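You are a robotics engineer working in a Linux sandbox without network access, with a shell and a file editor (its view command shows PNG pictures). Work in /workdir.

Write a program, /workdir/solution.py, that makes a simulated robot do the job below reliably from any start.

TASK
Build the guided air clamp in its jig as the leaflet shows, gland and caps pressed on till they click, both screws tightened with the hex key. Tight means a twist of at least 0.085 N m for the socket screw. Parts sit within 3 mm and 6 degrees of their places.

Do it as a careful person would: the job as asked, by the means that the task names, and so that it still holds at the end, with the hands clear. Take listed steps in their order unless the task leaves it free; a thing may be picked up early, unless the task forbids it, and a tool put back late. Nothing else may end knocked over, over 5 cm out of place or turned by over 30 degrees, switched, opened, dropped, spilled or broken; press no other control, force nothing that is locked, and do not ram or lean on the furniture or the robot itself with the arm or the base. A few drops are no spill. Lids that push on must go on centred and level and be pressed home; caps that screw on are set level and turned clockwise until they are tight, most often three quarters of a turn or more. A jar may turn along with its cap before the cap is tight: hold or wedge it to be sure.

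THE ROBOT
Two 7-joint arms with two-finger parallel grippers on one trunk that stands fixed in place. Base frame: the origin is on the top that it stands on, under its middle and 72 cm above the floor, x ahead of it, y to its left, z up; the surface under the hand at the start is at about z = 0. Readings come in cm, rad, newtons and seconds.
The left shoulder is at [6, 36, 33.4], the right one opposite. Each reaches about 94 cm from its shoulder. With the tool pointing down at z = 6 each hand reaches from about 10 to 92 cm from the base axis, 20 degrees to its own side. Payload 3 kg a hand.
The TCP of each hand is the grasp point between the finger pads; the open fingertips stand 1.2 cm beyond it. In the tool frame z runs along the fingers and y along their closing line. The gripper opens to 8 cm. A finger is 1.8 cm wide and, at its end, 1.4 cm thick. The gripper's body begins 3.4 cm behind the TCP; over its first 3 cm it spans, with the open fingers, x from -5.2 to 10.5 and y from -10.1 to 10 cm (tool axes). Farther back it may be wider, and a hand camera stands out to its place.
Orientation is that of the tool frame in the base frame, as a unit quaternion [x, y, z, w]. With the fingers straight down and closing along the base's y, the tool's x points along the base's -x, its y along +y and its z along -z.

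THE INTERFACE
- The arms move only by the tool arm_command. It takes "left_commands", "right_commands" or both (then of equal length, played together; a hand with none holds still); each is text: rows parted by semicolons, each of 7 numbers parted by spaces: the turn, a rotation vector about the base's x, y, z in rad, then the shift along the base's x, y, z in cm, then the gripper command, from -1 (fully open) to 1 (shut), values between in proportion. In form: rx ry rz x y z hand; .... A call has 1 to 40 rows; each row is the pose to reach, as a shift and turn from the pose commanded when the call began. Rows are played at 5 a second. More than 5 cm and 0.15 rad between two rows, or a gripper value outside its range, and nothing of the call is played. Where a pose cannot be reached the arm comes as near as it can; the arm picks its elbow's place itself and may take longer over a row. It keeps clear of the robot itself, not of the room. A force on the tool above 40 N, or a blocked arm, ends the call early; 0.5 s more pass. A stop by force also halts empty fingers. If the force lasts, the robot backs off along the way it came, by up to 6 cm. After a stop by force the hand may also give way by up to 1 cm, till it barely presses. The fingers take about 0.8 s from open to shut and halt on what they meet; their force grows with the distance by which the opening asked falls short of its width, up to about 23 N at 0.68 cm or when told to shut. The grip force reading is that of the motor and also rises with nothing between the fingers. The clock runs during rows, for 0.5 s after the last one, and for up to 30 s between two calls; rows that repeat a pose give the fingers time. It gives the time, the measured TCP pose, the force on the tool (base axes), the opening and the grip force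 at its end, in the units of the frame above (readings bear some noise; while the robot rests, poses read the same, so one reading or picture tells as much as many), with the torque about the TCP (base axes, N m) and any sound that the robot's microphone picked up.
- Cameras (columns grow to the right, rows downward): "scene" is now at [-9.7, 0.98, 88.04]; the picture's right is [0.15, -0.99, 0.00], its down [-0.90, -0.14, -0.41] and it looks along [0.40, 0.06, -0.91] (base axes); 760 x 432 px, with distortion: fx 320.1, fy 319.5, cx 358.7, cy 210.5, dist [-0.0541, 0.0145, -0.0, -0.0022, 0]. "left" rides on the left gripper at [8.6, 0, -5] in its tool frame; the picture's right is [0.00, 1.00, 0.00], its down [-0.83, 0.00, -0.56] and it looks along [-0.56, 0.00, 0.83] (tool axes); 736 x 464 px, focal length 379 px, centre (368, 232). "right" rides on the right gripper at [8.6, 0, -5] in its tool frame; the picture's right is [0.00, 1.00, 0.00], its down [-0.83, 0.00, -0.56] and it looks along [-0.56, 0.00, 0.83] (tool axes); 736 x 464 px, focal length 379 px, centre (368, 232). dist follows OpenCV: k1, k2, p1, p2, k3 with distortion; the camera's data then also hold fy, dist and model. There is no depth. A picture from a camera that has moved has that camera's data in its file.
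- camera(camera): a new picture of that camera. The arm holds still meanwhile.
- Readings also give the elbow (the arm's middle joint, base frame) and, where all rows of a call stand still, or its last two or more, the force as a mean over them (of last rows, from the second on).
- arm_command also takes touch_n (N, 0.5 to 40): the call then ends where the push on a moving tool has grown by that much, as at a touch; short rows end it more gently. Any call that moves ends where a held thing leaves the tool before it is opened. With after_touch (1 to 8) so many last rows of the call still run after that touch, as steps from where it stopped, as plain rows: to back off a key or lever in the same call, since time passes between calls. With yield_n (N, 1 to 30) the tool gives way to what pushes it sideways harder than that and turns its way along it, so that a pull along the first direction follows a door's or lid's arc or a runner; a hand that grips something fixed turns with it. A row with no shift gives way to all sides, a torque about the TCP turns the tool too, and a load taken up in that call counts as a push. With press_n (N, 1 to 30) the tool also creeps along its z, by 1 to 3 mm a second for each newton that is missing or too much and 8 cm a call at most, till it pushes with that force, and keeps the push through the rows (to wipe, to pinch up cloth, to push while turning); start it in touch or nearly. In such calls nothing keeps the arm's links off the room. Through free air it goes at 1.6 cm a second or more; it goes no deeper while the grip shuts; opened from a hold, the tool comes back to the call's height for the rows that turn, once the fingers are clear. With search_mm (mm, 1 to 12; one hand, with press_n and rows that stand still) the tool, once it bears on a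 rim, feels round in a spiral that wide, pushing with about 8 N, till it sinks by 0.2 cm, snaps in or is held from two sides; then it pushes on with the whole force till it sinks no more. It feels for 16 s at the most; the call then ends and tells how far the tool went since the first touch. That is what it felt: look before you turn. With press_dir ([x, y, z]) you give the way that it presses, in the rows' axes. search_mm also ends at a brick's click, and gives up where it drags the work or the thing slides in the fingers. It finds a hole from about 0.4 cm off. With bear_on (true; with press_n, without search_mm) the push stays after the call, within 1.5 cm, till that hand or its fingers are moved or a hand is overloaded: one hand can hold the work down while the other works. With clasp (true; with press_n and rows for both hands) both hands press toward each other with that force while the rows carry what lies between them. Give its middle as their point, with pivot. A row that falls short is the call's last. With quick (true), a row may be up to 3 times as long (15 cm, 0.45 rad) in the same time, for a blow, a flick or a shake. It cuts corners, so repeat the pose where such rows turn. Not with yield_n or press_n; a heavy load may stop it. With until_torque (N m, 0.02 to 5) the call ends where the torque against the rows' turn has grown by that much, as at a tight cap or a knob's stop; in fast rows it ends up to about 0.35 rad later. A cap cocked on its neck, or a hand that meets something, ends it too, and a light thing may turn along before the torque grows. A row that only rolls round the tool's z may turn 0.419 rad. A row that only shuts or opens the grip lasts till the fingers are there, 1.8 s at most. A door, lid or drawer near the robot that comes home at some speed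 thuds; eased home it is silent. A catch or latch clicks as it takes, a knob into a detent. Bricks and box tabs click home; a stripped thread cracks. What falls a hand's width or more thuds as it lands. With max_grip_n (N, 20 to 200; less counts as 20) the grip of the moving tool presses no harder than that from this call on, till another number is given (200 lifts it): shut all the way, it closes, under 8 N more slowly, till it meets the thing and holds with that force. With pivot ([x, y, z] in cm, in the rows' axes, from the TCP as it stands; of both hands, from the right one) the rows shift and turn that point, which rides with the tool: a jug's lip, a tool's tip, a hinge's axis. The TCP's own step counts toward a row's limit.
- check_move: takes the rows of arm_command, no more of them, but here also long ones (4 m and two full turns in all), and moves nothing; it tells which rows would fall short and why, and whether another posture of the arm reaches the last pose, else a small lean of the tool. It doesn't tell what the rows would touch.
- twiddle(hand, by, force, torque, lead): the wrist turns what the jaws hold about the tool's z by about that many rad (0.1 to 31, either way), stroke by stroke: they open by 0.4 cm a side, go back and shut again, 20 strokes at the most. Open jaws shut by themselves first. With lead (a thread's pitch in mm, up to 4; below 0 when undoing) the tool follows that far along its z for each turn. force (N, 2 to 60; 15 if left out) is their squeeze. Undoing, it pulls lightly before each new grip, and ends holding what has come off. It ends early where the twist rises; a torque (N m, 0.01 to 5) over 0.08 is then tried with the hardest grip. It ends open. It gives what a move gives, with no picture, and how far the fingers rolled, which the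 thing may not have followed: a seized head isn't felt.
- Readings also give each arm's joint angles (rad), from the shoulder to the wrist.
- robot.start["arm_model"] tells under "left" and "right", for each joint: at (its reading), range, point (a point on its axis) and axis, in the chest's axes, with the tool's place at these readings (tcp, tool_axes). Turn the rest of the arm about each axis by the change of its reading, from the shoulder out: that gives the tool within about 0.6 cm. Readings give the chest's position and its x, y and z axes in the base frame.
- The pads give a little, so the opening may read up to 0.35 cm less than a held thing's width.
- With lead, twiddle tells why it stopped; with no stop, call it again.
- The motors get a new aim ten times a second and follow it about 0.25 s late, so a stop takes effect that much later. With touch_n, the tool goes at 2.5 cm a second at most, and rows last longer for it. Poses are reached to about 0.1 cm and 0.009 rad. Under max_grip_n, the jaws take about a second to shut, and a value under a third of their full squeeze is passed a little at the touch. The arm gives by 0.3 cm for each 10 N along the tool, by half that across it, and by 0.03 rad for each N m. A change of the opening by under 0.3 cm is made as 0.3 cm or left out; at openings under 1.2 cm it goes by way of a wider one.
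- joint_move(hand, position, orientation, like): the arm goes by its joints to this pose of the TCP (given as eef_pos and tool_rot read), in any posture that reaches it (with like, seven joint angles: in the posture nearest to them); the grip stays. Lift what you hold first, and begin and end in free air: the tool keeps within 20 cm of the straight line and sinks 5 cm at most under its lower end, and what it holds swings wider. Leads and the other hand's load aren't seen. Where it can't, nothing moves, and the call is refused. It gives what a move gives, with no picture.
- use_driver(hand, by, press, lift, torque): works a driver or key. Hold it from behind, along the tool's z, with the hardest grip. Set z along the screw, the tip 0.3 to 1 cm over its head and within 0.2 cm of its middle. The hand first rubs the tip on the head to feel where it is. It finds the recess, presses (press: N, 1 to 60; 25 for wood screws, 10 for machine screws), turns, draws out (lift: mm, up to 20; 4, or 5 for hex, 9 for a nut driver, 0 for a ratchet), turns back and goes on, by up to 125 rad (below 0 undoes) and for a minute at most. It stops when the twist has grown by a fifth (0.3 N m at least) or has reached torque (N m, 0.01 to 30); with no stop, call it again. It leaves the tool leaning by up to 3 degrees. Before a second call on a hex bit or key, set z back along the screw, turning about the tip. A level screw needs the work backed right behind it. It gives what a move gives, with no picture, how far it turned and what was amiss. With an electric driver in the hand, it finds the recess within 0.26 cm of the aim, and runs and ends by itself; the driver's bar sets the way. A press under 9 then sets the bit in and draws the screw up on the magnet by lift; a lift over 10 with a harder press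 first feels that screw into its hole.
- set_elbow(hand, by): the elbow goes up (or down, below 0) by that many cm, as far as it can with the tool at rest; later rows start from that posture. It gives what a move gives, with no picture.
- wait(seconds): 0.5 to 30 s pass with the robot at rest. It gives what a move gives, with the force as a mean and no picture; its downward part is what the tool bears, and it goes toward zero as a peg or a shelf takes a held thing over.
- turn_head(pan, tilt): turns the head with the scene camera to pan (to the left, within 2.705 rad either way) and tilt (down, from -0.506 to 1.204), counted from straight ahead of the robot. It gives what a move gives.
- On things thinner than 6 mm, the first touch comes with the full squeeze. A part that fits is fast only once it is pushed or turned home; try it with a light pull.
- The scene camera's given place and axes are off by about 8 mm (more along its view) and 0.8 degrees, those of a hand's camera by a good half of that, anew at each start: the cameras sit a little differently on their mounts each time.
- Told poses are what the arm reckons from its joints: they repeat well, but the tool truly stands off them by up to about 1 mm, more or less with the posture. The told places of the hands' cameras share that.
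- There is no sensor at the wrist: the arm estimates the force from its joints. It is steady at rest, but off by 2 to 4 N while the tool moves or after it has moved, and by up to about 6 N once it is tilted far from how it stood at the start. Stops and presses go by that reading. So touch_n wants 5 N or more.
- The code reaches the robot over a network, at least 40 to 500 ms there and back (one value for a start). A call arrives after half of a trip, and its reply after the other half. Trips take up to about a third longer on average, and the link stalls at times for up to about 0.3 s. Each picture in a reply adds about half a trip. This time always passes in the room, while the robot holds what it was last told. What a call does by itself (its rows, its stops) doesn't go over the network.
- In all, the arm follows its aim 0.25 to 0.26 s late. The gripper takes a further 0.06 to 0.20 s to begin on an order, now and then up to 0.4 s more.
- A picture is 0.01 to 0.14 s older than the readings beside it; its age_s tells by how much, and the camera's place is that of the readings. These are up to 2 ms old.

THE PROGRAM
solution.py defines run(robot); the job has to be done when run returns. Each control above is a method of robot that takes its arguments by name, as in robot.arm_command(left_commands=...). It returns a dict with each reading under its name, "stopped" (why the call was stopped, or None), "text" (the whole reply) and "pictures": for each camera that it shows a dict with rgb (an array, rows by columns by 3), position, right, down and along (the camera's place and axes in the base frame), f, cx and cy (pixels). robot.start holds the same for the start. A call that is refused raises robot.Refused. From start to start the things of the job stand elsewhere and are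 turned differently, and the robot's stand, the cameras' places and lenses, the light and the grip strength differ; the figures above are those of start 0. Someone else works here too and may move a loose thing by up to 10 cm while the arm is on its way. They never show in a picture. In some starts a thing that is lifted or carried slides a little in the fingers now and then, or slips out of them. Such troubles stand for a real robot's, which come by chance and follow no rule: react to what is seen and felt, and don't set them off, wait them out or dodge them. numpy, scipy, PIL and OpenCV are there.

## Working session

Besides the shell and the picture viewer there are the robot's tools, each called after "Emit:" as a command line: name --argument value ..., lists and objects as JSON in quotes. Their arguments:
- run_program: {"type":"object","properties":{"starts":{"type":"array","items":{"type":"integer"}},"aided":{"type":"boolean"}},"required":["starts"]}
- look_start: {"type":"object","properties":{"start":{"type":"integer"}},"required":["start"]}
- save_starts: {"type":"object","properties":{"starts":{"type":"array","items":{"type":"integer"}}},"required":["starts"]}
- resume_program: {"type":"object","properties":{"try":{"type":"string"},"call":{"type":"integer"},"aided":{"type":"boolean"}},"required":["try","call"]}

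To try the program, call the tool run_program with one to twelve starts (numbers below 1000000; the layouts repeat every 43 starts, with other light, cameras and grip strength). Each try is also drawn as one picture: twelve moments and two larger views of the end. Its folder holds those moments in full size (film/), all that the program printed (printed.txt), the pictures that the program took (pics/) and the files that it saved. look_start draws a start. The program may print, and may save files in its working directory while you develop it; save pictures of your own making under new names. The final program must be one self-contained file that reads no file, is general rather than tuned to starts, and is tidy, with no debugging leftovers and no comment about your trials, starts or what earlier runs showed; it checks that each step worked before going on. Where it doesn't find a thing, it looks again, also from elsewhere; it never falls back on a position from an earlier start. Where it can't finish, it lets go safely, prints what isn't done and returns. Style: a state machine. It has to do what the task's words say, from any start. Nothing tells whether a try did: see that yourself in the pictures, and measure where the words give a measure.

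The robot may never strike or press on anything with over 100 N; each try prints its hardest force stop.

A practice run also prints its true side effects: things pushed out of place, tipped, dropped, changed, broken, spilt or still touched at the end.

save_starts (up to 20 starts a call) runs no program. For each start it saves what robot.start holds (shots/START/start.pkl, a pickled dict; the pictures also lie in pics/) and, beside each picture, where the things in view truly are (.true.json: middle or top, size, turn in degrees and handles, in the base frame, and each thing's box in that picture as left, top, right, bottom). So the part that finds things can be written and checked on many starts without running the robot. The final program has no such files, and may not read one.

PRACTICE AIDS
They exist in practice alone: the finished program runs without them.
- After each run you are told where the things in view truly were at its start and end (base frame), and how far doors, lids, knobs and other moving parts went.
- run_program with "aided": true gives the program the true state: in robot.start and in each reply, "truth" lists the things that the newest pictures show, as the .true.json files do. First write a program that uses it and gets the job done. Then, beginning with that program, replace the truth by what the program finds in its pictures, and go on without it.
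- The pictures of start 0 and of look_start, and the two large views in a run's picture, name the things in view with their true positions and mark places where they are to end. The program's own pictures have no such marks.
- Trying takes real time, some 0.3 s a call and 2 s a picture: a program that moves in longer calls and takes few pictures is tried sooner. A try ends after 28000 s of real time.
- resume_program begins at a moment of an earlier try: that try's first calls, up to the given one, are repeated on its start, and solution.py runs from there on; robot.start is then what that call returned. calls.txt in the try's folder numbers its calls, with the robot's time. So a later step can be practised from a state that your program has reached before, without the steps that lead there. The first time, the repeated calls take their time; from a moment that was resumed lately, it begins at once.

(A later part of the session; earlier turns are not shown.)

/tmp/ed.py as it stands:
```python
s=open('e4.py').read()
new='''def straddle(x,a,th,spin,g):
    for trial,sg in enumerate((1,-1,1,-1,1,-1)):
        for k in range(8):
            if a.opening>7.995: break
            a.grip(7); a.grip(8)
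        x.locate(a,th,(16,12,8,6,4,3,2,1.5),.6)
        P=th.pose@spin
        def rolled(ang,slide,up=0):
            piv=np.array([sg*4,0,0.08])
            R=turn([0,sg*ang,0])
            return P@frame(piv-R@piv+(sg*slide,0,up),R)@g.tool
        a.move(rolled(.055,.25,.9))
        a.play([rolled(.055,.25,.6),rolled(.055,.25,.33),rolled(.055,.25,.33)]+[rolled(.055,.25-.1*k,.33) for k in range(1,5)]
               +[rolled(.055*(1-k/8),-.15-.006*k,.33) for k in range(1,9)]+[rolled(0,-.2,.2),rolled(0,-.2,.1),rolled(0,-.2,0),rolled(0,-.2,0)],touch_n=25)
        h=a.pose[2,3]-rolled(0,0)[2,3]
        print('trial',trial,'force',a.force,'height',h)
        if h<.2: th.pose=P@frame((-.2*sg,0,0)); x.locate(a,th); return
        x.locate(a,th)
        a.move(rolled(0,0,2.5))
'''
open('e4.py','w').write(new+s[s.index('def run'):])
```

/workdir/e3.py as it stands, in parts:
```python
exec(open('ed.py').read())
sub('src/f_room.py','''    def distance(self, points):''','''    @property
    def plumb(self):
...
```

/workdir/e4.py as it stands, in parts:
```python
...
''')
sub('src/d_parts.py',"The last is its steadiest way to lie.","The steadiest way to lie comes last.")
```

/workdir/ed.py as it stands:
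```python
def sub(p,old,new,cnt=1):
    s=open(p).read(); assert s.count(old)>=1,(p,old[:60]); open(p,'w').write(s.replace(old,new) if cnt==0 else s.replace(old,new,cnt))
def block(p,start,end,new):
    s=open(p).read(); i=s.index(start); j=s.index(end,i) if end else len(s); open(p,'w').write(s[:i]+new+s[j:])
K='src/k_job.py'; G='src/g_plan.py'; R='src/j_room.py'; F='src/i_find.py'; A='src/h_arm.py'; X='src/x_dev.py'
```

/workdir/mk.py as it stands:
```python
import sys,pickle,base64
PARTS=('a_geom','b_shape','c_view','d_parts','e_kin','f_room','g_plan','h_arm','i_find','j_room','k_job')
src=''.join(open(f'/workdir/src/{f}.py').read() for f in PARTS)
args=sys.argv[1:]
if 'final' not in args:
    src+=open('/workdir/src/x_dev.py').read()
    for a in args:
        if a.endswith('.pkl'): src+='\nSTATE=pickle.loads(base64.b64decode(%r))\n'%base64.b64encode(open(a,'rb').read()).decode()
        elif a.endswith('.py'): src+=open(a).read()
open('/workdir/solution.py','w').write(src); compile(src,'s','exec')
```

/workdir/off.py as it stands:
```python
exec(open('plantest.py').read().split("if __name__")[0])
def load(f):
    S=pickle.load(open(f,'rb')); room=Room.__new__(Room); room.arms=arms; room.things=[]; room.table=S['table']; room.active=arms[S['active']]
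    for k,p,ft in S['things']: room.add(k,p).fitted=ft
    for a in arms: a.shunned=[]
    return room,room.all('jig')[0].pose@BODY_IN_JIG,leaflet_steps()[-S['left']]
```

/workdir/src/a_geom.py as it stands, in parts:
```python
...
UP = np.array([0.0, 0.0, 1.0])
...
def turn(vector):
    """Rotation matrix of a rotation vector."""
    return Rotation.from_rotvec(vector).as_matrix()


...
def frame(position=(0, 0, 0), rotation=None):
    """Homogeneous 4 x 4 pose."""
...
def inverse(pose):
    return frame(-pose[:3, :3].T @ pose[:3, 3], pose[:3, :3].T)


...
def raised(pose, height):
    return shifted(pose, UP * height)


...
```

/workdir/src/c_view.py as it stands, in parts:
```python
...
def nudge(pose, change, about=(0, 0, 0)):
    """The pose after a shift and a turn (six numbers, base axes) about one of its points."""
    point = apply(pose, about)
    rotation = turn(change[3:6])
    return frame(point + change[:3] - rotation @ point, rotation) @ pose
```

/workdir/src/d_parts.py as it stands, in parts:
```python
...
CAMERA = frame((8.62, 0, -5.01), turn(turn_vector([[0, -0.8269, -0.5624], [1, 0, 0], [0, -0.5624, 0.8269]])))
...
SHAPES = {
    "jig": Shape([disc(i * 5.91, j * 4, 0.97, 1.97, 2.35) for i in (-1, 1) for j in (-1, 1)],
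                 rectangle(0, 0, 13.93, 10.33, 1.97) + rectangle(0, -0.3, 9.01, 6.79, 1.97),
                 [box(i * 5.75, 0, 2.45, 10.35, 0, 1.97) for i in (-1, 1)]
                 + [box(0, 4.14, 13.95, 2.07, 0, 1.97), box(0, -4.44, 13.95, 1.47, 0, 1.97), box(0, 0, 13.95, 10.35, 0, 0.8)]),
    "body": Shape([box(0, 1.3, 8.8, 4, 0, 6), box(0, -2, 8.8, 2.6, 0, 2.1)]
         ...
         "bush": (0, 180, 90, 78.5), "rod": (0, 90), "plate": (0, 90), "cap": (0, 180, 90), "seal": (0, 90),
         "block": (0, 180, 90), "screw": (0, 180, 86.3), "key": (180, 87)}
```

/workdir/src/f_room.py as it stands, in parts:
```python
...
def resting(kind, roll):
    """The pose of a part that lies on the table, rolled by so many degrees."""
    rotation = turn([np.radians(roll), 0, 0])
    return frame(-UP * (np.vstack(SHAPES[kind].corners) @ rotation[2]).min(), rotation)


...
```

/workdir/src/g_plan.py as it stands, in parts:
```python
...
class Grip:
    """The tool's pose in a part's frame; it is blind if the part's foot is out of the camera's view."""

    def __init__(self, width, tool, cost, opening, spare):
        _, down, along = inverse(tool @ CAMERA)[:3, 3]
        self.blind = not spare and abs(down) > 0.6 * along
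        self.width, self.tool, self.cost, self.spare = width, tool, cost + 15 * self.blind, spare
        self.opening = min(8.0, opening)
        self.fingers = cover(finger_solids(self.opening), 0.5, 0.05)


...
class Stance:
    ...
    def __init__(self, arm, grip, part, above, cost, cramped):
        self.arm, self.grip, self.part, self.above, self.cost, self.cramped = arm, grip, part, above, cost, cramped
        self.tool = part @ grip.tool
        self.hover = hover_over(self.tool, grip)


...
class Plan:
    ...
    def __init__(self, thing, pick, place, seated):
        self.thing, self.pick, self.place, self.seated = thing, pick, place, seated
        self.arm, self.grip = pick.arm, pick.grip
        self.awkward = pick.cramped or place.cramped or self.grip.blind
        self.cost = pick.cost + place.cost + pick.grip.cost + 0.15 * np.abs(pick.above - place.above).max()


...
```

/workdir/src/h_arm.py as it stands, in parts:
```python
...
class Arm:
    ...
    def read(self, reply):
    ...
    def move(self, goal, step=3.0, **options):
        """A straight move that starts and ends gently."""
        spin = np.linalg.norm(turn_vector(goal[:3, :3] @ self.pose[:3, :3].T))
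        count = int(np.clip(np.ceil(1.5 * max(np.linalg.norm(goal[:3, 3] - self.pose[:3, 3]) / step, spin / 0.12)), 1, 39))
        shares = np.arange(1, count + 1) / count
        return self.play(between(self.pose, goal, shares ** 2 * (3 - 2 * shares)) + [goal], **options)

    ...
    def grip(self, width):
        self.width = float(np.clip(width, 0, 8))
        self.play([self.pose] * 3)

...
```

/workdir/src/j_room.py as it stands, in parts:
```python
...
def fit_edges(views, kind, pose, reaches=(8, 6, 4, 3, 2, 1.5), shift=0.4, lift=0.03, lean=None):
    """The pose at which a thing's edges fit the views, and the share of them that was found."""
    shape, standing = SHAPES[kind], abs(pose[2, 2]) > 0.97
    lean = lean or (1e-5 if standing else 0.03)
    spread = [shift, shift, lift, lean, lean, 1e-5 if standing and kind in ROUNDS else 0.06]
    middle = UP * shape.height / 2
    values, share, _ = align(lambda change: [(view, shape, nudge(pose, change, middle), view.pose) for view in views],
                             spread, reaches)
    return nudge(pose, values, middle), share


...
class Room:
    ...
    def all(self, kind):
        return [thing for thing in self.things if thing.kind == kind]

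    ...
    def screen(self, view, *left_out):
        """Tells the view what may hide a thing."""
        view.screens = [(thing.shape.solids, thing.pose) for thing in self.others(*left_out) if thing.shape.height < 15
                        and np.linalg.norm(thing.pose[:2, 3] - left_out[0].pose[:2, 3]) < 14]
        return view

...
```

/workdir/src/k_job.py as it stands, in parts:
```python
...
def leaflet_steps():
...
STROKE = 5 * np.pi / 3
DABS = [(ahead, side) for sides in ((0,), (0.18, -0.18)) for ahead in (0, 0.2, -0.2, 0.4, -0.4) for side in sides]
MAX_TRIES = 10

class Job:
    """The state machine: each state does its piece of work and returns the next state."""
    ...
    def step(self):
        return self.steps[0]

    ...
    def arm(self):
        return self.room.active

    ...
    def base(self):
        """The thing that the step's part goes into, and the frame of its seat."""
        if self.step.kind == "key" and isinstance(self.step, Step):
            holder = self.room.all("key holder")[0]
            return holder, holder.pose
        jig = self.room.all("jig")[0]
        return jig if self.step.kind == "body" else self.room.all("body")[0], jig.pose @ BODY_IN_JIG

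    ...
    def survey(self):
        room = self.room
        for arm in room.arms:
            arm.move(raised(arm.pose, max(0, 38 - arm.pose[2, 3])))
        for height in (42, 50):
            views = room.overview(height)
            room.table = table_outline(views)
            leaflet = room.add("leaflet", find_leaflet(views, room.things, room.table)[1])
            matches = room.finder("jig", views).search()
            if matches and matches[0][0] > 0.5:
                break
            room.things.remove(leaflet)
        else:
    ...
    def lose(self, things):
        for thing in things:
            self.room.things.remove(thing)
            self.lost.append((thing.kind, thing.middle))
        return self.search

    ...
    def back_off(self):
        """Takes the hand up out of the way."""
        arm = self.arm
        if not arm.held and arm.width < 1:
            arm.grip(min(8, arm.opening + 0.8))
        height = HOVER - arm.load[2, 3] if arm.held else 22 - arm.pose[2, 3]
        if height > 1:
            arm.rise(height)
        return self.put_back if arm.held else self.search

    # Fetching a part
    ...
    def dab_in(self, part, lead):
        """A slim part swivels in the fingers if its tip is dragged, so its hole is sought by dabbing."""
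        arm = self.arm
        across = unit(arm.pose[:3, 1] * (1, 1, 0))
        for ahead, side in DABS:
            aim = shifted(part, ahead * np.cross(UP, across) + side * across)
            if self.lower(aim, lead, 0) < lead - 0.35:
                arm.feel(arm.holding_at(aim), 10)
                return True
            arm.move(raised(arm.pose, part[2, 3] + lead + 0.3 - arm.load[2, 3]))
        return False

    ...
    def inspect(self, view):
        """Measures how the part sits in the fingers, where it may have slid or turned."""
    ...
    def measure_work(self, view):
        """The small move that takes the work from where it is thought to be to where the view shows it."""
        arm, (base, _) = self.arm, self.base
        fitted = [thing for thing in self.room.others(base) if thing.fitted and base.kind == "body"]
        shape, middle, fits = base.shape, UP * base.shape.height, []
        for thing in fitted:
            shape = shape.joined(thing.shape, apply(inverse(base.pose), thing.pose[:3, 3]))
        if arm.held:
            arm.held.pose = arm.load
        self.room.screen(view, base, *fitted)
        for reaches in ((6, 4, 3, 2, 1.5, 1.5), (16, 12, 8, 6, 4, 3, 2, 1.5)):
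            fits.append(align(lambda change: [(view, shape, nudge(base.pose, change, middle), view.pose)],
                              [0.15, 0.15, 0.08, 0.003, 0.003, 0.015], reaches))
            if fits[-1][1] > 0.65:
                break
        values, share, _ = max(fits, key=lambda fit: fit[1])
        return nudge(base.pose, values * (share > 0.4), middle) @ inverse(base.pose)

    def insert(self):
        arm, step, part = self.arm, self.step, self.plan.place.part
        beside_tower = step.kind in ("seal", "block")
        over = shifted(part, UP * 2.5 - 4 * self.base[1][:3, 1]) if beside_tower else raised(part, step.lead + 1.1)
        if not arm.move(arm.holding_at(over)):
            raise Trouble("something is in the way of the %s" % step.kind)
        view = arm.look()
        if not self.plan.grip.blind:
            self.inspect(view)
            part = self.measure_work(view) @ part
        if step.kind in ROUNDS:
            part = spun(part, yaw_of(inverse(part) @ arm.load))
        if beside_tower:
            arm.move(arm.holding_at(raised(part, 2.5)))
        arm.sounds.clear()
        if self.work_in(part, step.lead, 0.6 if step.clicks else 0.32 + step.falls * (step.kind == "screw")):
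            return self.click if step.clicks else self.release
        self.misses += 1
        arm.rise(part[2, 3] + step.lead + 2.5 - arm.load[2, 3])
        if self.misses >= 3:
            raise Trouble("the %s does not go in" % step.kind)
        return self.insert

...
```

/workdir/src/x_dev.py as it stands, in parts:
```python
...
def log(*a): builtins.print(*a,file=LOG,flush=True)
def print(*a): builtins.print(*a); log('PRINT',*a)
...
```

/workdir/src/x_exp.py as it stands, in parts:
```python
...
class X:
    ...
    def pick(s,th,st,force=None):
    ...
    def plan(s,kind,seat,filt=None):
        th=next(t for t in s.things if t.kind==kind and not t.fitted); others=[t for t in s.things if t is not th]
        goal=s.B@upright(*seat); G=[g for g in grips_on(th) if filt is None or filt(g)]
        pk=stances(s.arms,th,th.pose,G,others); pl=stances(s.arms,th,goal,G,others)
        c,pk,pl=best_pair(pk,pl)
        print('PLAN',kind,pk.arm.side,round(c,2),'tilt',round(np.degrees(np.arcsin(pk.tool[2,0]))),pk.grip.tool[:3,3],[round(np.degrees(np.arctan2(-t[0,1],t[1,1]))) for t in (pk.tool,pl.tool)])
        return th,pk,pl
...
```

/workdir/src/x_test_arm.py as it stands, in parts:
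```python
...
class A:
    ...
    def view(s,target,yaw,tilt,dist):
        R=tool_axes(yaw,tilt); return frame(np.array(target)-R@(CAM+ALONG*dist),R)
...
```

```bash
cd /workdir && python - <<'E'
exec(open('ed.py').read())
sub('src/d_parts.py','"key": (180, 87)','"key": (180, 90)')
sub('src/f_room.py','''    rotation = turn([np.radians(roll), 0, 0])
    return frame(-UP * (np.vstack(SHAPES[kind].corners) @ rotation[2]).min(), rotation)''','''    shape, rotation = SHAPES[kind], turn([np.radians(roll), 0, 0])
    return frame(UP * (0.29 * shape.rounding * (roll > 0) - (np.vstack(shape.corners) @ rotation[2]).min()), rotation)''')
sub(G,'''    """The tool's pose in a part's frame; it is blind if the part's foot is out of the camera's view."""

    def __init__(self, width, tool, cost, opening, spare):
        _, down, along = inverse(tool @ CAMERA)[:3, 3]
        self.blind = not spare and abs(down) > 0.6 * along
        self.width, self.tool, self.cost, self.spare = width, tool, cost + 15 * self.blind, spare
''','''    """The tool's pose in a part's frame."""

    def __init__(self, width, tool, cost, opening, spare):
        self.width, self.tool, self.cost, self.spare = width, tool, cost, spare
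''')
sub(G,'self.awkward = pick.cramped or place.cramped or self.grip.blind','self.cramped = pick.cramped or place.cramped')
sub(G,'.awkward','.cramped',0)
sub(K,'''        if not self.plan.grip.blind:
            self.inspect(view)
            part = self.measure_work(view) @ part
''','''        self.inspect(view)
        part = self.measure_work(view) @ part
''')
sub(K,'''        arm = self.arm
        arm.held.pose = arm.load
        self.room.screen(view, arm.held)
''','''        arm = self.arm
        if arm.held.kind == "key" and arm.in_hand[2, 2] > -0.85:
            return  # held crosswise, only its handle shows
        arm.held.pose = arm.load
        self.room.screen(view, arm.held)
''')
sub(K,'''        values, share, _ = max(fits, key=lambda fit: fit[1])
        return nudge(base.pose, values * (share > 0.4), middle)''','''        values, share, count = max(fits, key=lambda fit: fit[1])
        return nudge(base.pose, values * (share > 0.4 and count > 60), middle)''')
sub(K,'''DABS = [(ahead, side) for sides in ((0,), (0.18, -0.18)) for ahead in (0, 0.2, -0.2, 0.4, -0.4) for side in sides]
''','''DABS = sorted(((0.1 * i, 0.17 * j) for i in range(-6, 7) for j in range(-2, 3) if (i + j) % 2 == 0),
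              key=lambda dab: np.hypot(dab[0], 1.8 * dab[1]))
''')
sub(K,'for ahead, side in DABS:','for ahead, side in DABS[:13 + 10 * self.misses]:')
sub(R,'lean = lean or (1e-5 if standing else 0.03)','lean = lean or (1e-5 if standing else 0.004 if kind == "key" else 0.03)')
E
python mk.py; python - <<'E'
exec(open('/workdir/off.py').read())
print(np.round(DABS,2).tolist()[:13],len(DABS)); print(resting('key',90),resting('key',180))
E
grep -n "choose" runs/059_start31/log.txt | head; grep -n "^search\|SEEK" runs/059_start31/log.txt; ls runs/059_start31/s*.pkl;  grep -n "^search\|SEEK\|^choose" runs/059_start27/log.txt | cut -c1-120
```

```text
[[0.0, 0.0], [-0.2, 0.0], [0.2, 0.0], [-0.1, -0.17], [-0.1, 0.17], [0.1, -0.17], [0.1, 0.17], [-0.4, 0.0], [0.4, 0.0], [-0.3, -0.17], [-0.3, 0.17], [0.3, -0.17], [0.3, 0.17]] 33
[[ 1.  0.  0.  0.]
 [ 0.  0. -1.  0.]
 [ 0.  1.  0.  1.]
 [ 0.  0.  0.  1.]] [[ 1.     0.     0.     0.   ]
 [ 0.    -1.    -0.     0.   ]
 [ 0.     0.    -1.    14.195]
 [ 0.     0.     0.     1.   ]]
5:choose call 52 t=102 key
19:choose call 74 t=173 key
29:choose call 93 t=227 key
46:choose call 121 t=297 key
60:choose call 147 t=351 key
69:choose call 169 t=412 key
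78:choose call 189 t=485 key
89:choose call 208 t=542 key
204:choose call 378 t=817 key
319:choose call 548 t=1091 key
17:search call 65 t=162 
18:   SEEK key [33.11  2.74  7.03] -> (array([30.99, -0.13,  2.92]), 'tilt', 105, '') v26
58:search call 138 t=337 
59:   SEEK key [ 30.57 -12.36   7.03] -> (array([22.72, -6.43,  0.65]), 'tilt', 87, '') v40
67:search call 160 t=401 
68:   SEEK key [23.02 -6.47  0.65] -> (array([23.04, -6.51,  0.67]), 'tilt', 90, '') v46
76:search call 180 t=474 
77:   SEEK cap [19.77  0.16  0.74] -> (array([19.12, -0.71,  0.75]), 'tilt', 0, 'TRUE [19.1, -0.8, 0.8] tilt 0 yaw 26.0') v52
runs/059_start31/s0052.pkl
runs/059_start31/s0074.pkl
runs/059_start31/s0093.pkl
runs/059_start31/s0121.pkl
runs/059_start31/s0147.pkl
runs/059_start31/s0169.pkl
runs/059_start31/s0189.pkl
runs/059_start31/s0208.pkl
runs/059_start31/s0378.pkl
runs/059_start31/s0548.pkl
5:choose call 52 t=100 key
15:search call 65 t=158 
16:   SEEK key [33.04 -5.3   7.03] -> (array([38.02, -4.05,  0.65]), 'tilt', 86, '') v26
17:choose call 74 t=170 key
35:choose call 93 t=217 key
87:choose call 163 t=339 key
98:search call 176 t=366 
99:   SEEK key [ 27.59 -12.06   7.03] -> (array([ 30.48, -20.73,   0.65]), 'tilt', 87, '') v41
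100:choose call 185 t=379 key
110:choose call 206 t=437 key
125:choose call 229 t=492 key
135:search call 242 t=520 
136:   SEEK key [ 36.32 -14.84   7.03] -> (array([29.46, -9.34,  0.65]), 'tilt', 86, '') v55
137:choose call 251 t=530 key
158:   SEEK key [ 43.96 -27.03   7.4 ] -> (array([ 51.08, -27.19,   7.98]), 'tilt', 179, '') v64
159:choose call 296 t=643 key
175:choose call 323 t=722 key
294:choose call 490 t=977 key
410:choose call 656 t=1228 key
523:choose call 822 t=1479 key
541:choose call 849 t=1536 
```

```bash
cd /workdir && cat > x_k1.py <<'E'
_choose=Job.choose
def _c(job):
    if not hasattr(job,'once'):
        job.once=True; job.steps=[leaflet_steps()[-1]]; return job.lose(job.room.all('key'))
    if job.steps and job.step.tries>2: raise SystemExit
    return _choose(job)
Job.choose=_c
E
python mk.py runs/059_start31/s0208.pkl x_k1.py
```

```text
(no output)
```

Emit:
resume_program --try "059_start31" --call 208 --aided true

```text
start 31: the program ran to its end; ended at 613 s after 35 calls; force stops 0; side effects: none; picture: runs/060_start31/film.png
truly, at the start (base frame, cm): cylinder body middle [17.8, 11.3, 3.0], turned 114.0 degrees; piston middle [34.8, 31.2, 5.2], turned -92.0 degrees; bumper ring middle [41.8, 34.0, 0.5], turned 164.0 degrees; guide bush middle [18.1, 23.6, 1.3], turned 37.0 degrees; guide rod middle [44.0, 25.5, 5.6], turned -90.0 degrees; guide bush middle [50.6, 5.0, 1.3], turned -78.0 degrees; guide rod middle [44.0, 19.5, 5.6], turned -90.0 degrees; push plate middle [34.6, 12.1, 0.6], turned 76.0 degrees; seal plate middle [33.2, -15.4, 0.4], turned 141.0 degrees; port block middle [27.7, -27.1, 1.5], turned -44.0 degrees; rod gland middle [15.0, -6.1, 0.9], turned -105.0 degrees; lock cap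 middle [19.7, 0.1, 0.8], turned 29.0 degrees; lock cap middle [24.6, 0.7, 0.8], turned 121.0 degrees; lock cap middle [24.5, -4.0, 0.8], turned -85.0 degrees; socket screw middle [25.6, -12.1, 1.9], turned -54.0 degrees; tee handle hex key middle [44.0, -27.0, 7.5], turned -90.0 degrees
truly, at the end (base frame, cm): cylinder body middle [17.8, 11.3, 3.0], turned 114.0 degrees; guide bush middle [18.1, 23.6, 1.3], turned 37.0 degrees; guide bush middle [50.6, 5.0, 1.3], turned -78.0 degrees; push plate middle [34.6, 12.1, 0.6], turned 76.0 degrees; seal plate middle [33.2, -15.4, 0.4], turned 142.0 degrees; port block middle [27.7, -27.1, 1.5], turned -44.0 degrees; rod gland middle [15.0, -6.1, 0.9], turned -105.0 degrees; lock cap middle [19.0, -0.8, 0.8], turned 26.0 degrees; lock cap middle [27.9, -4.6, 0.8], turned 139.0 degrees; lock cap middle [25.1, -4.0, 0.8], turned -83.0 degrees; socket screw middle [25.6, -12.1, 1.9], turned -54.0 degrees; tee handle hex key middle [44.0, -27.0, 7.5], turned 70.0 degrees; leaflet middle [64.5, 4.2, 13.3], turned -92.0 degrees
The clamp is built, both screws are tight and the key is back in its holder.
```

```bash
cd /workdir; cat > kk.sh <<'E'
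for d in runs/$1_*; do echo == $d; grep "PRINT\|SEEK\|PLAN\|height\|SEAT\|END\|passed\|sight\|measure" $d/log.txt | cut -c1-150 | awk '/height/{printf " h%s",$2; next} {print}'; done
E
sh kk.sh 060
```

```text
== runs/060_start31
   SEEK key [54.   38.06  0.65] -> (array([54.05, 38.09,  1.01]), 'tilt', 90, 'TRUE [53.9, 38.0, 1.0] tilt 90 yaw -90.0') v4
   PLAN key left seat c7.3 tilt -20 from [54.05 38.09  1.01] grip [-0.    0.54 13.18] w 6.32
      sight v6 [ 0.02 -0.05 -0.02] [0.  0.1 0.1] 0.84/103
      measure_work v7 [0. 0. 0.] [0. 0. 0.] 0.00/0
      measure_work v7 [0. 0. 0.] [0. 0. 0.] 0.00/0
 h0.02      measure_work v8 [0. 0. 0.] [0. 0. 0.] 0.00/0
      measure_work v8 [0. 0. 0.] [0. 0. 0.] 0.00/0
      SEAT key None v8
      measure_work v9 [-0.01  0.02 -0.01] [0.  0.  0.1] 0.98/130
      SEAT key 0.25 v9
PRINT The clamp is built, both screws are tight and the key is back in its holder.
END 611.9
```

```bash
cd /workdir && python - <<'E'
exec(open('ed.py').read())
sub(K,'''        room = self.room
        for arm in room.arms:
            arm.move(raised(arm.pose, max(0, 38''','''        room = self.room
        room.things[3:], self.lost = [], []
        for arm in room.arms:
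            arm.move(raised(arm.pose, max(0, 38''')
sub(K,'''        return self.put_back if arm.held else self.search
''','''        return self.put_back if arm.held else self.search if self.plan else self.survey
''')
E
grep -n "self.plan = " src/k_job.py
```

```text
52:        self.plan = None
172:        self.plan = early and planner.clearing(Thing("clamp", self.base[1])) or planner.toward(self.wanted, seat)
281:        self.plan = Plan(self.arm.held, self.plan.pick, self.plan.pick, False)
554:        self.plan = Plan(arm.held, pick, Stance(arm, pick.grip, part, pick.above, pick.cost, pick.cramped), True)
```

```bash
cd /workdir && python mk.py
```

```text
(no output)
```

Emit:
run_program --starts '[52,63,103,27,28,29,30,31,32,33,37,38]' --aided true

```text
start 52: the program ran to its end; ended at 1367 s after 621 calls; force stops 0; side effects: none; picture: runs/061_start52/film.png
truly, at the start (base frame, cm): cylinder body middle [17.9, 21.8, 3.0], turned -61.0 degrees; piston middle [22.2, 33.2, 5.2], turned -67.0 degrees; bumper ring middle [32.4, 23.1, 0.5], turned 151.0 degrees; guide bush middle [43.2, 44.7, 1.3], turned 113.0 degrees; guide rod middle [44.0, 35.5, 5.6], turned -90.0 degrees; guide bush middle [53.8, 41.8, 1.3], turned 155.0 degrees; guide rod middle [44.0, 29.5, 5.6], turned -90.0 degrees; push plate middle [30.9, -33.4, 0.6], turned 121.0 degrees; seal plate middle [49.4, -0.9, 0.4], turned 98.0 degrees; port block middle [15.7, 1.0, 1.5], turned 138.0 degrees; rod gland middle [36.0, 48.7, 0.9], turned 114.0 degrees; lock cap middle [26.9, 19.2, 0.8], turned -166.0 degrees; lock cap middle [27.1, -13.5, 0.8], turned 178.0 degrees; lock cap middle [27.8, -18.4, 0.8], turned -14.0 degrees; socket screw middle [45.2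, 20.2, 2.0], turned 112.0 degrees; leaflet middle [64.3, 10.5, 13.3], turned -95.0 degrees
truly, at the end (base frame, cm): cylinder body middle [33.7, 10.0, 3.8], turned -91.0 degrees; guide bush middle [35.1, 13.0, 6.5], turned 150.0 degrees; guide bush middle [35.0, 7.1, 6.5], turned 20.0 degrees; guide rod middle [35.0, 7.1, 6.8], turned -90.0 degrees; push plate middle [35.0, 10.0, 10.4], turned -91.0 degrees; seal plate middle [31.7, 10.1, 3.3], turned 89.0 degrees; port block middle [31.7, 10.1, 5.2], turned -91.0 degrees; rod gland middle [35.0, 10.0, 6.9], turned 142.0 degrees; lock cap middle [35.0, 10.0, 11.8], turned 177.0 degrees; lock cap middle [35.0, 7.1, 11.8], turned -136.0 degrees; lock cap middle [35.1, 13.0, 11.8], turned 60.0 degrees; socket screw middle [31.7, 7.0, 4.2], turned -177.0 degrees; tee handle hex key middle [44.0, -16.9, 7.5], turned -89.0 degrees; leaflet middle [64.3, 10.5, 13.3], turned -95.0 degrees
The clamp is built, both screws are tight and the key is back in its holder.

start 63: the program ran to its end; ended at 1274 s after 617 calls; force stops 0; side effects: none; picture: runs/061_start63/film.png
truly, at the start (base frame, cm): cylinder body middle [33.8, 44.9, 3.0], turned 49.0 degrees; piston middle [33.4, 33.0, 5.2], turned -90.0 degrees; bumper ring middle [24.7, 22.1, 0.5], turned -98.0 degrees; guide bush middle [36.3, 15.9, 1.3], turned 40.0 degrees; guide rod middle [44.0, 30.5, 5.6], turned -90.0 degrees; guide bush middle [33.1, 5.4, 2.1], turned -141.0 degrees; guide rod middle [44.0, 24.5, 5.6], turned -90.0 degrees; push plate middle [35.4, -11.4, 0.6], turned 73.0 degrees; seal plate middle [19.1, -22.5, 0.4], turned -106.0 degrees; port block middle [26.7, -11.8, 1.5], turned 138.0 degrees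; rod gland middle [26.6, 11.5, 0.9], turned 37.0 degrees; lock cap middle [40.9, 5.1, 0.8], turned -127.0 degrees; lock cap middle [37.4, -27.2, 0.8], turned 100.0 degrees; lock cap middle [19.4, 1.8, 0.8], turned -52.0 degrees; socket screw middle [28.8, -17.6, 1.9], turned -47.0 degrees; socket screw middle [43.5, -15.7, 1.9], turned 78.0 degrees
truly, at the end (base frame, cm): cylinder body middle [33.7, 5.0, 3.8], turned -91.0 degrees; guide bush middle [35.1, 7.9, 6.5], turned 112.0 degrees; guide bush middle [34.9, 1.9, 6.5], turned -148.0 degrees; push plate middle [34.9, 4.9, 10.4], turned 88.0 degrees; seal plate middle [31.6, 5.0, 3.3], turned 89.0 degrees; port block middle [31.7, 5.0, 5.2], turned -92.0 degrees; rod gland middle [35.0, 5.0, 6.9], turned 10.0 degrees; lock cap middle [35.0, 5.0, 11.8], turned 169.0 degrees; lock cap middle [35.1, 7.9, 11.8], turned 173.0 degrees; lock cap middle [34.9, 1.9, 11.8], turned -53.0 degrees; tee handle hex key middle [44.0, -22.0, 7.5], turned -89.0 degrees; leaflet middle [59.7, -2.2, 13.3], turned -91.0 degrees
The clamp is built, both screws are tight and the key is back in its holder.

start 103: the program ran to its end; ended at 253 s after 101 calls; force stops 0; side effects: none; picture: runs/061_start103/film.png
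truly, at the start (base frame, cm): cylinder body middle [26.5, 42.5, 3.0], turned 120.0 degrees; piston middle [30.6, 22.0, 5.2], turned -91.0 degrees; bumper ring middle [25.9, 16.5, 0.5], turned 105.0 degrees; guide bush middle [42.0, -13.2, 1.3], turned 15.0 degrees; guide rod middle [34.0, 30.5, 5.6], turned -90.0 degrees; guide bush middle [41.1, 12.1, 1.3], turned -1.0 degrees; guide rod middle [34.0, 24.5, 5.6], turned -90.0 degrees; push plate middle [22.1, -31.4, 0.6], turned -48.0 degrees; seal plate middle [18.2, -15.7, 0.4], turned -147.0 degrees; port block middle [8.5, -3.0, 1.5], turned -111.0 degrees; lock cap middle [17.5, 11.0, 0.8], turned 69.0 degrees; lock cap middle [43.1, 4.4, 0.8], turned 116.0 degrees; lock cap middle [10.9, 7.7, 0.8], turned 106.0 degrees; leaflet middle [56.7, 10.1, 13.3], turned -92.0 degrees; tee handle hex key middle [34.0, -22.0, 7.5], turned -90.0 degrees
truly, at the end (base frame, cm): cylinder body middle [23.7, 5.0, 3.8], turned -90.0 degrees; piston middle [16.7, 37.0, 0.9], turned 92.0 degrees; bumper ring middle [25.9, 16.5, 0.5], turned 105.0 degrees; guide bush middle [42.0, -13.2, 1.3], turned 15.0 degrees; guide rod middle [34.0, 30.5, 5.6], turned -90.0 degrees; guide bush middle [41.1, 12.1, 1.3], turned -1.0 degrees; guide rod middle [34.0, 24.5, 5.6], turned -90.0 degrees; push plate middle [22.1, -31.4, 0.6], turned -48.0 degrees; seal plate middle [18.2, -15.7, 0.4], turned -147.0 degrees; port block middle [8.5, -3.0, 1.5], turned -111.0 degrees; lock cap middle [17.5, 11.0, 0.8], turned 69.0 degrees; lock cap middle [10.9, 7.7, 0.8], turned 106.0 degrees; socket screw middle [28.0, -8.3, 1.9], turned 110.0 degrees; socket screw middle [24.9, -5.5, 1.9], turned 62.0 degrees; tee handle hex key middle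 [34.0, -22.0, 7.5], turned -90.0 degrees
The piston slipped out of the fingers.
Not done: fit the piston, fit the ring, fit the gland, fit the bush, fit the bush, fit the rod, fit the rod, fit the plate, fit the cap, fit the cap, fit the cap, fit the seal, fit the block, fit the screw, fit the screw, tighten a screw, tighten a screw, put the key back.

start 27: the program ran to its end; ended at 1589 s after 711 calls; force stops 0; side effects: none; picture: runs/061_start27/film.png
truly, at the start (base frame, cm): cylinder body middle [32.8, 17.3, 3.0], turned -77.0 degrees; piston middle [18.0, 19.0, 5.2], turned -76.0 degrees; bumper ring middle [38.4, 27.3, 0.5], turned 109.0 degrees; guide bush middle [49.5, 14.4, 1.3], turned 143.0 degrees; guide rod middle [44.0, 25.5, 5.6], turned -90.0 degrees; guide bush middle [17.7, 12.6, 1.3], turned 172.0 degrees; guide rod middle [44.0, 19.5, 5.6], turned -90.0 degrees; push plate middle [21.3, -20.5, 0.6], turned 81.0 degrees; seal plate middle [49.4, -27.1, 0.4], turned -93.0 degrees; port block middle [9.6, -11.1, 1.5], turned 142.0 degrees; rod gland middle [16.5, -1.5, 0.9], turned 62.0 degrees; lock cap middle [26.8, -14.8, 0.8], turned 44.0 degrees; lock cap middle [48.9, -7.7, 0.8], turned -163.0 degrees; lock cap middle [50.3, 7.6, 0.8], turned 174.0 degrees; tee handle hex key middle [44.0, -27.0, 7.5], turned -90.0 degrees; leaflet middle [64.0, -1.8, 13.3], turned -94.0 degrees
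truly, at the end (base frame, cm): cylinder body middle [33.7, 0.0, 3.8], turned -91.0 degrees; push plate middle [34.9, -0.1, 10.4], turned 89.0 degrees; seal plate middle [31.6, 0.0, 3.3], turned 89.0 degrees; port block middle [31.7, 0.0, 5.2], turned -91.0 degrees; rod gland middle [35.0, 0.0, 6.9], turned 53.0 degrees; lock cap middle [35.0, 0.0, 11.8], turned 74.0 degrees; lock cap middle [34.9, -3.1, 11.8], turned 150.0 degrees; lock cap middle [35.0, 2.9, 11.8], turned 110.0 degrees; tee handle hex key middle [44.0, -27.1, 7.5], turned -91.0 degrees; leaflet middle [64.0, -1.8, 13.3], turned -94.0 degrees
The block slipped out of the fingers.
The clamp is built, both screws are tight and the key is back in its holder.

start 28: the program ran to its end; ended at 1277 s after 620 calls; force stops 0; side effects: none; picture: runs/061_start28/film.png
truly, at the start (base frame, cm): cylinder body middle [17.1, 21.8, 3.0], turned -110.0 degrees; piston middle [32.8, 17.0, 5.2], turned -114.0 degrees; bumper ring middle [22.7, 7.0, 0.5], turned 113.0 degrees; guide bush middle [28.1, 17.5, 1.3], turned 118.0 degrees; guide rod middle [39.0, 30.5, 5.6], turned -90.0 degrees; guide bush middle [33.0, -5.6, 1.3], turned 4.0 degrees; guide rod middle [39.0, 24.5, 5.6], turned -90.0 degrees; push plate middle [13.7, 1.1, 0.6], turned -14.0 degrees; seal plate middle [46.1, 3.6, 0.4], turned -101.0 degrees; port block middle [10.0, -13.3, 1.5], turned 103.0 degrees; rod gland middle [30.5, 38.2, 0.9], turned -88.0 degrees; lock cap middle [24.3, -10.1, 0.8], turned 174.0 degrees; lock cap middle [15.9, -5.1, 0.8], turned -27.0 degrees; lock cap middle [25.1, -36.3, 0.8], turned -18.0 degrees; leaflet middle [60.6, 4.4, 13.3], turned -88.0 degrees; tee handle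 hex key middle [39.0, -22.0, 7.5], turned -90.0 degrees
truly, at the end (base frame, cm): cylinder body middle [28.7, 5.0, 3.8], turned -91.0 degrees; push plate middle [29.9, 5.0, 10.4], turned -90.0 degrees; seal plate middle [26.7, 5.1, 3.3], turned -92.0 degrees; port block middle [26.7, 5.1, 5.2], turned -91.0 degrees; rod gland middle [30.0, 5.0, 6.9], turned -164.0 degrees; lock cap middle [30.0, 5.0, 11.8], turned -159.0 degrees; lock cap middle [30.0, 1.9, 11.8], turned -46.0 degrees; lock cap middle [30.0, 7.9, 11.8], turned -108.0 degrees; tee handle hex key middle [39.0, -22.2, 7.5], turned -89.0 degrees; leaflet middle [60.6, 4.4, 13.3], turned -88.0 degrees
The clamp is built, both screws are tight and the key is back in its holder.

start 29: the program ran to its end; ended at 1294 s after 624 calls; force stops 0; side effects: none; picture: runs/061_start29/film.png
truly, at the start (base frame, cm): cylinder body middle [19.6, 18.3, 3.0], turned 145.0 degrees; piston middle [36.2, 30.5, 5.2], turned -73.0 degrees; bumper ring middle [25.3, 4.4, 0.5], turned 132.0 degrees; guide bush middle [19.8, -3.6, 1.3], turned 10.0 degrees; guide rod middle [44.0, 25.5, 5.6], turned -90.0 degrees; guide bush middle [31.5, 17.9, 1.3], turned 146.0 degrees; guide rod middle [44.0, 19.5, 5.6], turned -90.0 degrees; push plate middle [20.2, -9.0, 0.6], turned 180.0 degrees; seal plate middle [14.6, -16.7, 0.4], turned -148.0 degrees; port block middle [36.9, -16.3, 1.5], turned 148.0 degrees; rod gland middle [43.6, 38.8, 0.9], turned 149.0 degrees; lock cap middle [12.6, -1.5, 0.8], turned 129.0 degrees; lock cap middle [39.4, 12.6, 0.8], turned 35.0 degrees; lock cap middle [30.2, 10.9, 0.8], turned 89.0 degrees; socket screw middle [36.7, -28.4, 1.9], turned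 105.0 degrees; socket screw middle [47.1, -33.3, 1.9], turned 94.0 degrees
truly, at the end (base frame, cm): cylinder body middle [33.7, 0.0, 3.8], turned -91.0 degrees; guide bush middle [34.9, -3.0, 6.5], turned 22.0 degrees; guide bush middle [35.0, 3.1, 6.5], turned 112.0 degrees; push plate middle [35.0, 0.1, 10.4], turned -91.0 degrees; seal plate middle [31.7, 0.0, 3.3], turned 89.0 degrees; port block middle [31.7, 0.1, 5.2], turned -91.0 degrees; rod gland middle [35.0, 0.0, 6.9], turned 158.0 degrees; lock cap middle [35.1, 3.1, 11.8], turned 53.0 degrees; lock cap middle [34.9, -3.0, 11.8], turned 5.0 degrees; lock cap middle [35.0, 0.0, 11.8], turned 73.0 degrees; tee handle hex key middle [44.0, -27.2, 7.5], turned -90.0 degrees; leaflet middle [63.8, 0.8, 13.3], turned -88.0 degrees
The clamp is built, both screws are tight and the key is back in its holder.

start 30: the program ran to its end; ended at 1359 s after 656 calls; force stops 0; side effects: none; picture: runs/061_start30/film.png
truly, at the start (base frame, cm): cylinder body middle [26.8, 15.1, 3.0], turned -72.0 degrees; piston middle [28.5, 27.6, 5.2], turned -94.0 degrees; bumper ring middle [36.5, 13.4, 0.5], turned 169.0 degrees; guide bush middle [30.3, -10.2, 1.3], turned 13.0 degrees; guide rod middle [44.0, 25.5, 5.6], turned -90.0 degrees; guide bush middle [36.8, 29.0, 1.3], turned 77.0 degrees; guide rod middle [44.0, 19.5, 5.6], turned -90.0 degrees; push plate middle [19.0, 1.9, 0.6], turned -137.0 degrees; seal plate middle [15.4, -16.8, 0.4], turned 87.0 degrees; port block middle [28.7, -27.8, 1.5], turned 102.0 degrees; rod gland middle [52.0, 17.7, 0.9], turned -33.0 degrees; lock cap middle [51.1, -7.4, 0.8], turned -55.0 degrees; lock cap middle [35.4, -23.4,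 0.8], turned -82.0 degrees; lock cap middle [38.6, -9.7, 0.8], turned 171.0 degrees; socket screw middle [23.3, -7.3, 1.9], turned 120.0 degrees; tee handle hex key middle [44.0, -27.0, 7.5], turned -90.0 degrees
truly, at the end (base frame, cm): cylinder body middle [33.7, 0.0, 3.8], turned -91.0 degrees; guide bush middle [35.0, -3.0, 6.5], turned 22.0 degrees; guide bush middle [35.1, 3.0, 6.5], turned -24.0 degrees; push plate middle [35.0, 0.0, 10.4], turned -90.0 degrees; seal plate middle [31.6, 0.0, 3.3], turned -91.0 degrees; port block middle [31.8, 0.0, 5.2], turned 89.0 degrees; rod gland middle [35.0, 0.0, 6.9], turned -28.0 degrees; lock cap middle [35.0, 3.0, 11.8], turned -100.0 degrees; lock cap middle [35.0, -3.0, 11.8], turned -37.0 degrees; lock cap middle [35.0, -0.1, 11.8], turned -174.0 degrees; tee handle hex key middle [44.0, -27.0, 7.5], turned -89.0 degrees
The bush slipped out of the fingers.
The block slipped out of the fingers.
The clamp is built, both screws are tight and the key is back in its holder.

start 31: the program ran to its end; ended at 1424 s after 617 calls; force stops 0; side effects: none; picture: runs/061_start31/film.png
truly, at the start (base frame, cm): cylinder body middle [17.8, 11.3, 3.0], turned 114.0 degrees; piston middle [34.8, 31.2, 5.2], turned -92.0 degrees; bumper ring middle [41.8, 34.0, 0.5], turned 164.0 degrees; guide bush middle [18.1, 23.6, 1.3], turned 37.0 degrees; guide rod middle [44.0, 25.5, 5.6], turned -90.0 degrees; guide bush middle [50.6, 5.0, 1.3], turned -78.0 degrees; guide rod middle [44.0, 19.5, 5.6], turned -90.0 degrees; push plate middle [34.6, 12.1, 0.6], turned 76.0 degrees; seal plate middle [33.2, -15.4, 0.4], turned 141.0 degrees; port block middle [27.7, -27.1, 1.5], turned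 -44.0 degrees; rod gland middle [15.0, -6.1, 0.9], turned -105.0 degrees; lock cap middle [19.7, 0.1, 0.8], turned 29.0 degrees; lock cap middle [24.6, 0.7, 0.8], turned 121.0 degrees; lock cap middle [24.5, -4.0, 0.8], turned -85.0 degrees; socket screw middle [25.6, -12.1, 1.9], turned -54.0 degrees; tee handle hex key middle [44.0, -27.0, 7.5], turned -90.0 degrees
truly, at the end (base frame, cm): cylinder body middle [33.7, 0.0, 3.8], turned -91.0 degrees; guide bush middle [35.1, 3.0, 6.5], turned 122.0 degrees; guide bush middle [35.0, -3.0, 6.5], turned -10.0 degrees; push plate middle [35.0, 0.0, 10.4], turned 89.0 degrees; seal plate middle [31.7, 0.1, 3.3], turned -92.0 degrees; port block middle [31.8, 0.1, 5.2], turned 89.0 degrees; rod gland middle [35.0, 0.0, 6.9], turned -129.0 degrees; lock cap middle [35.1, 3.0, 11.8], turned 29.0 degrees; lock cap middle [35.0, 0.0, 11.8], turned 103.0 degrees; lock cap middle [35.0, -3.0, 11.8], turned -85.0 degrees; tee handle hex key middle [44.0, -27.1, 7.5], turned -89.0 degrees; leaflet middle [64.5, 4.2, 13.3], turned -92.0 degrees
The clamp is built, both screws are tight and the key is back in its holder.

start 32: the program ran to its end; ended at 1305 s after 646 calls; force stops 0; side effects: none; picture: runs/061_start32/film.png
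truly, at the start (base frame, cm): cylinder body middle [10.9, 20.3, 3.0], turned 149.0 degrees; piston middle [27.9, 30.7, 5.2], turned -88.0 degrees; bumper ring middle [23.5, 11.2, 0.5], turned 22.0 degrees; guide bush middle [37.9, -2.5, 1.3], turned -124.0 degrees; guide rod middle [39.0, 25.5, 5.6], turned -90.0 degrees; guide bush middle [25.1, 23.7, 1.3], turned -112.0 degrees; guide rod middle [39.0, 19.5, 5.6], turned -90.0 degrees; push plate middle [11.5, 4.0, 0.6], turned 84.0 degrees; seal plate middle [23.1, -32.4, 0.4], turned -149.0 degrees; port block middle [34.3, -22.6, 1.5], turned -85.0 degrees; rod gland middle [31.3, -11.1, 0.9], turned 150.0 degrees; lock cap middle [43.2, 1.4, 0.8], turned 166.0 degrees; lock cap middle [44.4, -17.6, 0.8], turned -37.0 degrees; lock cap middle [32.9, 9.2, 0.8], turned 70.0 degrees; socket screw middle [43.2, -5.4, 1.9], turned 141.0 degrees; tee handle hex key middle [39.0, -27.0, 7.5], turned -90.0 degrees
truly, at the end (base frame, cm): cylinder body middle [28.7, 0.0, 3.8], turned -91.0 degrees; guide bush middle [30.1, 3.0, 6.5], turned -59.0 degrees; push plate middle [30.0, 0.0, 10.4], turned 89.0 degrees; seal plate middle [26.7, 0.1, 3.3], turned 89.0 degrees; port block middle [26.7, 0.0, 5.2], turned -91.0 degrees; rod gland middle [30.0, 0.0, 6.9], turned -176.0 degrees; lock cap middle [30.0, 0.0, 11.8], turned 151.0 degrees; lock cap middle [30.0, -2.9, 11.8], turned 23.0 degrees; lock cap middle [30.1, 3.0, 11.8], turned 55.0 degrees; tee handle hex key middle [39.1, -27.1, 7.5], turned -90.0 degrees; leaflet middle [61.1, 2.8, 13.3], turned -94.0 degrees
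The clamp is built, both screws are tight and the key is back in its holder.

start 33: the program ran to its end; ended at 1363 s after 610 calls; force stops 0; side effects: none; picture: runs/061_start33/film.png
truly, at the start (base frame, cm): cylinder body middle [44.5, 45.5, 3.0], turned 109.0 degrees; piston middle [29.6, 28.5, 5.2], turned -77.0 degrees; bumper ring middle [9.5, 18.2, 0.5], turned 112.0 degrees; guide bush middle [45.4, 14.9, 1.3], turned -104.0 degrees; guide rod middle [39.0, 35.5, 5.6], turned -90.0 degrees; guide bush middle [31.8, 24.1, 1.3], turned 13.0 degrees; guide rod middle [39.0, 29.5, 5.6], turned -90.0 degrees; push plate middle [25.9, -19.9, 0.6], turned 132.0 degrees; seal plate middle [29.5, -1.2, 0.4], turned -64.0 degrees; port block middle [25.6, -36.2, 1.5], turned 111.0 degrees; rod gland middle [19.3, 19.1, 0.9], turned -29.0 degrees; lock cap middle [34.6, -9.0, 0.8], turned 132.0 degrees; lock cap middle [24.6, 20.7, 0.8], turned 31.0 degrees; lock cap middle [12.6, 0.5, 0.8], turned 99.0 degrees; socket screw middle [39.5, 9.0, 1.9], turned -71.0 degrees; leaflet middle [61.1, 15.8, 13.3], turned -96.0 degrees
truly, at the end (base frame, cm): cylinder body middle [28.7, 10.0, 3.8], turned -91.0 degrees; guide bush middle [30.0, 7.0, 6.5], turned -48.0 degrees; guide bush middle [30.1, 12.9, 6.5], turned 66.0 degrees; guide rod middle [30.0, 7.0, 6.8], turned -90.0 degrees; push plate middle [30.0, 9.9, 10.4], turned 89.0 degrees; seal plate middle [26.6, 10.0, 3.3], turned 89.0 degrees; port block middle [26.7, 10.0, 5.2], turned -91.0 degrees; rod gland middle [30.0, 10.0, 6.9], turned -20.0 degrees; lock cap middle [30.0, 10.0, 11.8], turned 177.0 degrees; lock cap middle [30.0, 7.0, 11.8], turned 31.0 degrees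; lock cap middle [30.1, 12.9, 11.8], turned 86.0 degrees; socket screw middle [26.7, 7.0, 4.2], turned 143.0 degrees; tee handle hex key middle [39.0, -16.8, 7.5], turned -90.0 degrees
The clamp is built, both screws are tight and the key is back in its holder.

start 37: the program ran to its end; ended at 1443 s after 661 calls; force stops 2, the hardest at 40 N; side effects: none; picture: runs/061_start37/film.png
truly, at the start (base frame, cm): cylinder body middle [35.6, 15.5, 3.0], turned -133.0 degrees; piston middle [20.6, 12.1, 5.2], turned -125.0 degrees; bumper ring middle [50.5, -0.1, 0.5], turned 25.0 degrees; guide bush middle [46.4, 31.9, 1.3], turned -12.0 degrees; guide rod middle [44.0, 25.5, 5.6], turned -90.0 degrees; guide bush middle [22.0, 19.4, 1.3], turned -27.0 degrees; guide rod middle [44.0, 19.5, 5.6], turned -90.0 degrees; push plate middle [25.4, -24.3, 0.6], turned -25.0 degrees; seal plate middle [19.3, -8.3, 0.4], turned -102.0 degrees; port block middle [25.3, -5.7, 1.5], turned 110.0 degrees; rod gland middle [51.2, -6.1, 0.9], turned 39.0 degrees; lock cap middle [21.7, 6.2, 0.8], turned 67.0 degrees; lock cap middle [24.2, -30.0, 0.8], turned 10.0 degrees; lock cap middle [35.2, -21.5, 0.8], turned -6.0 degrees; tee handle hex key middle [44.0, -27.0, 7.5], turned -90.0 degrees; leaflet middle [67.5, -0.8, 13.3], turned -88.0 degrees
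truly, at the end (base frame, cm): cylinder body middle [33.7, 0.0, 3.8], turned -91.0 degrees; guide bush middle [35.1, 3.0, 6.5], turned 23.0 degrees; push plate middle [35.0, 0.0, 10.4], turned -90.0 degrees; seal plate middle [31.7, 0.1, 3.3], turned 89.0 degrees; port block middle [31.7, 0.1, 5.2], turned 89.0 degrees; rod gland middle [35.0, 0.0, 6.9], turned 54.0 degrees; lock cap middle [35.0, 0.0, 11.8], turned 43.0 degrees; lock cap middle [35.0, 3.0, 11.8], turned -36.0 degrees; lock cap middle [35.0, -3.0, 11.8], turned 42.0 degrees; tee handle hex key middle [44.0, -27.2, 7.5], turned -90.0 degrees; leaflet middle [67.5, -0.8, 13.3], turned -88.0 degrees
The bush slipped out of the fingers.
The clamp is built, both screws are tight and the key is back in its holder.

start 38: the program ran to its end; ended at 1597 s after 681 calls; force stops 0; side effects: none; picture: runs/061_start38/film.png
truly, at the start (base frame, cm): cylinder body middle [17.7, 20.5, 3.0], turned 81.0 degrees; piston middle [26.6, 30.2, 5.2], turned -65.0 degrees; bumper ring middle [27.4, -1.6, 0.5], turned 151.0 degrees; guide bush middle [32.8, 8.1, 2.1], turned -117.0 degrees; guide rod middle [44.0, 30.5, 5.6], turned -90.0 degrees; guide bush middle [39.1, 19.2, 1.3], turned -153.0 degrees; guide rod middle [44.0, 24.5, 5.6], turned -90.0 degrees; push plate middle [22.6, -14.7, 0.6], turned 34.0 degrees; seal plate middle [30.9, -15.3, 0.4], turned -90.0 degrees; port block middle [32.9, -33.8, 1.5], turned -67.0 degrees; rod gland middle [36.5, 36.8, 0.9], turned -162.0 degrees; lock cap middle [18.8, 7.6, 0.8], turned -112.0 degrees; lock cap middle [34.2, 13.3, 0.8], turned -65.0 degrees; lock cap middle [36.5, -20.3, 0.8], turned -47.0 degrees; tee handle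 hex key middle [44.0, -22.0, 7.5], turned -90.0 degrees; leaflet middle [65.5, -0.4, 13.3], turned -86.0 degrees
truly, at the end (base frame, cm): cylinder body middle [33.7, 5.0, 3.8], turned -91.0 degrees; push plate middle [34.9, 5.0, 10.4], turned 88.0 degrees; seal plate middle [31.6, 5.0, 3.3], turned -91.0 degrees; port block middle [31.7, 5.0, 5.2], turned 89.0 degrees; rod gland middle [35.0, 5.0, 6.9], turned 138.0 degrees; lock cap middle [35.0, 5.0, 11.8], turned -114.0 degrees; lock cap middle [35.0, 8.0, 11.8], turned -95.0 degrees; lock cap middle [34.9, 2.0, 11.8], turned -2.0 degrees; tee handle hex key middle [44.0, -22.2, 7.5], turned -90.0 degrees; leaflet middle [65.5, -0.4, 13.3], turned -86.0 degrees
The clamp is built, both screws are tight and the key is back in its holder.
```

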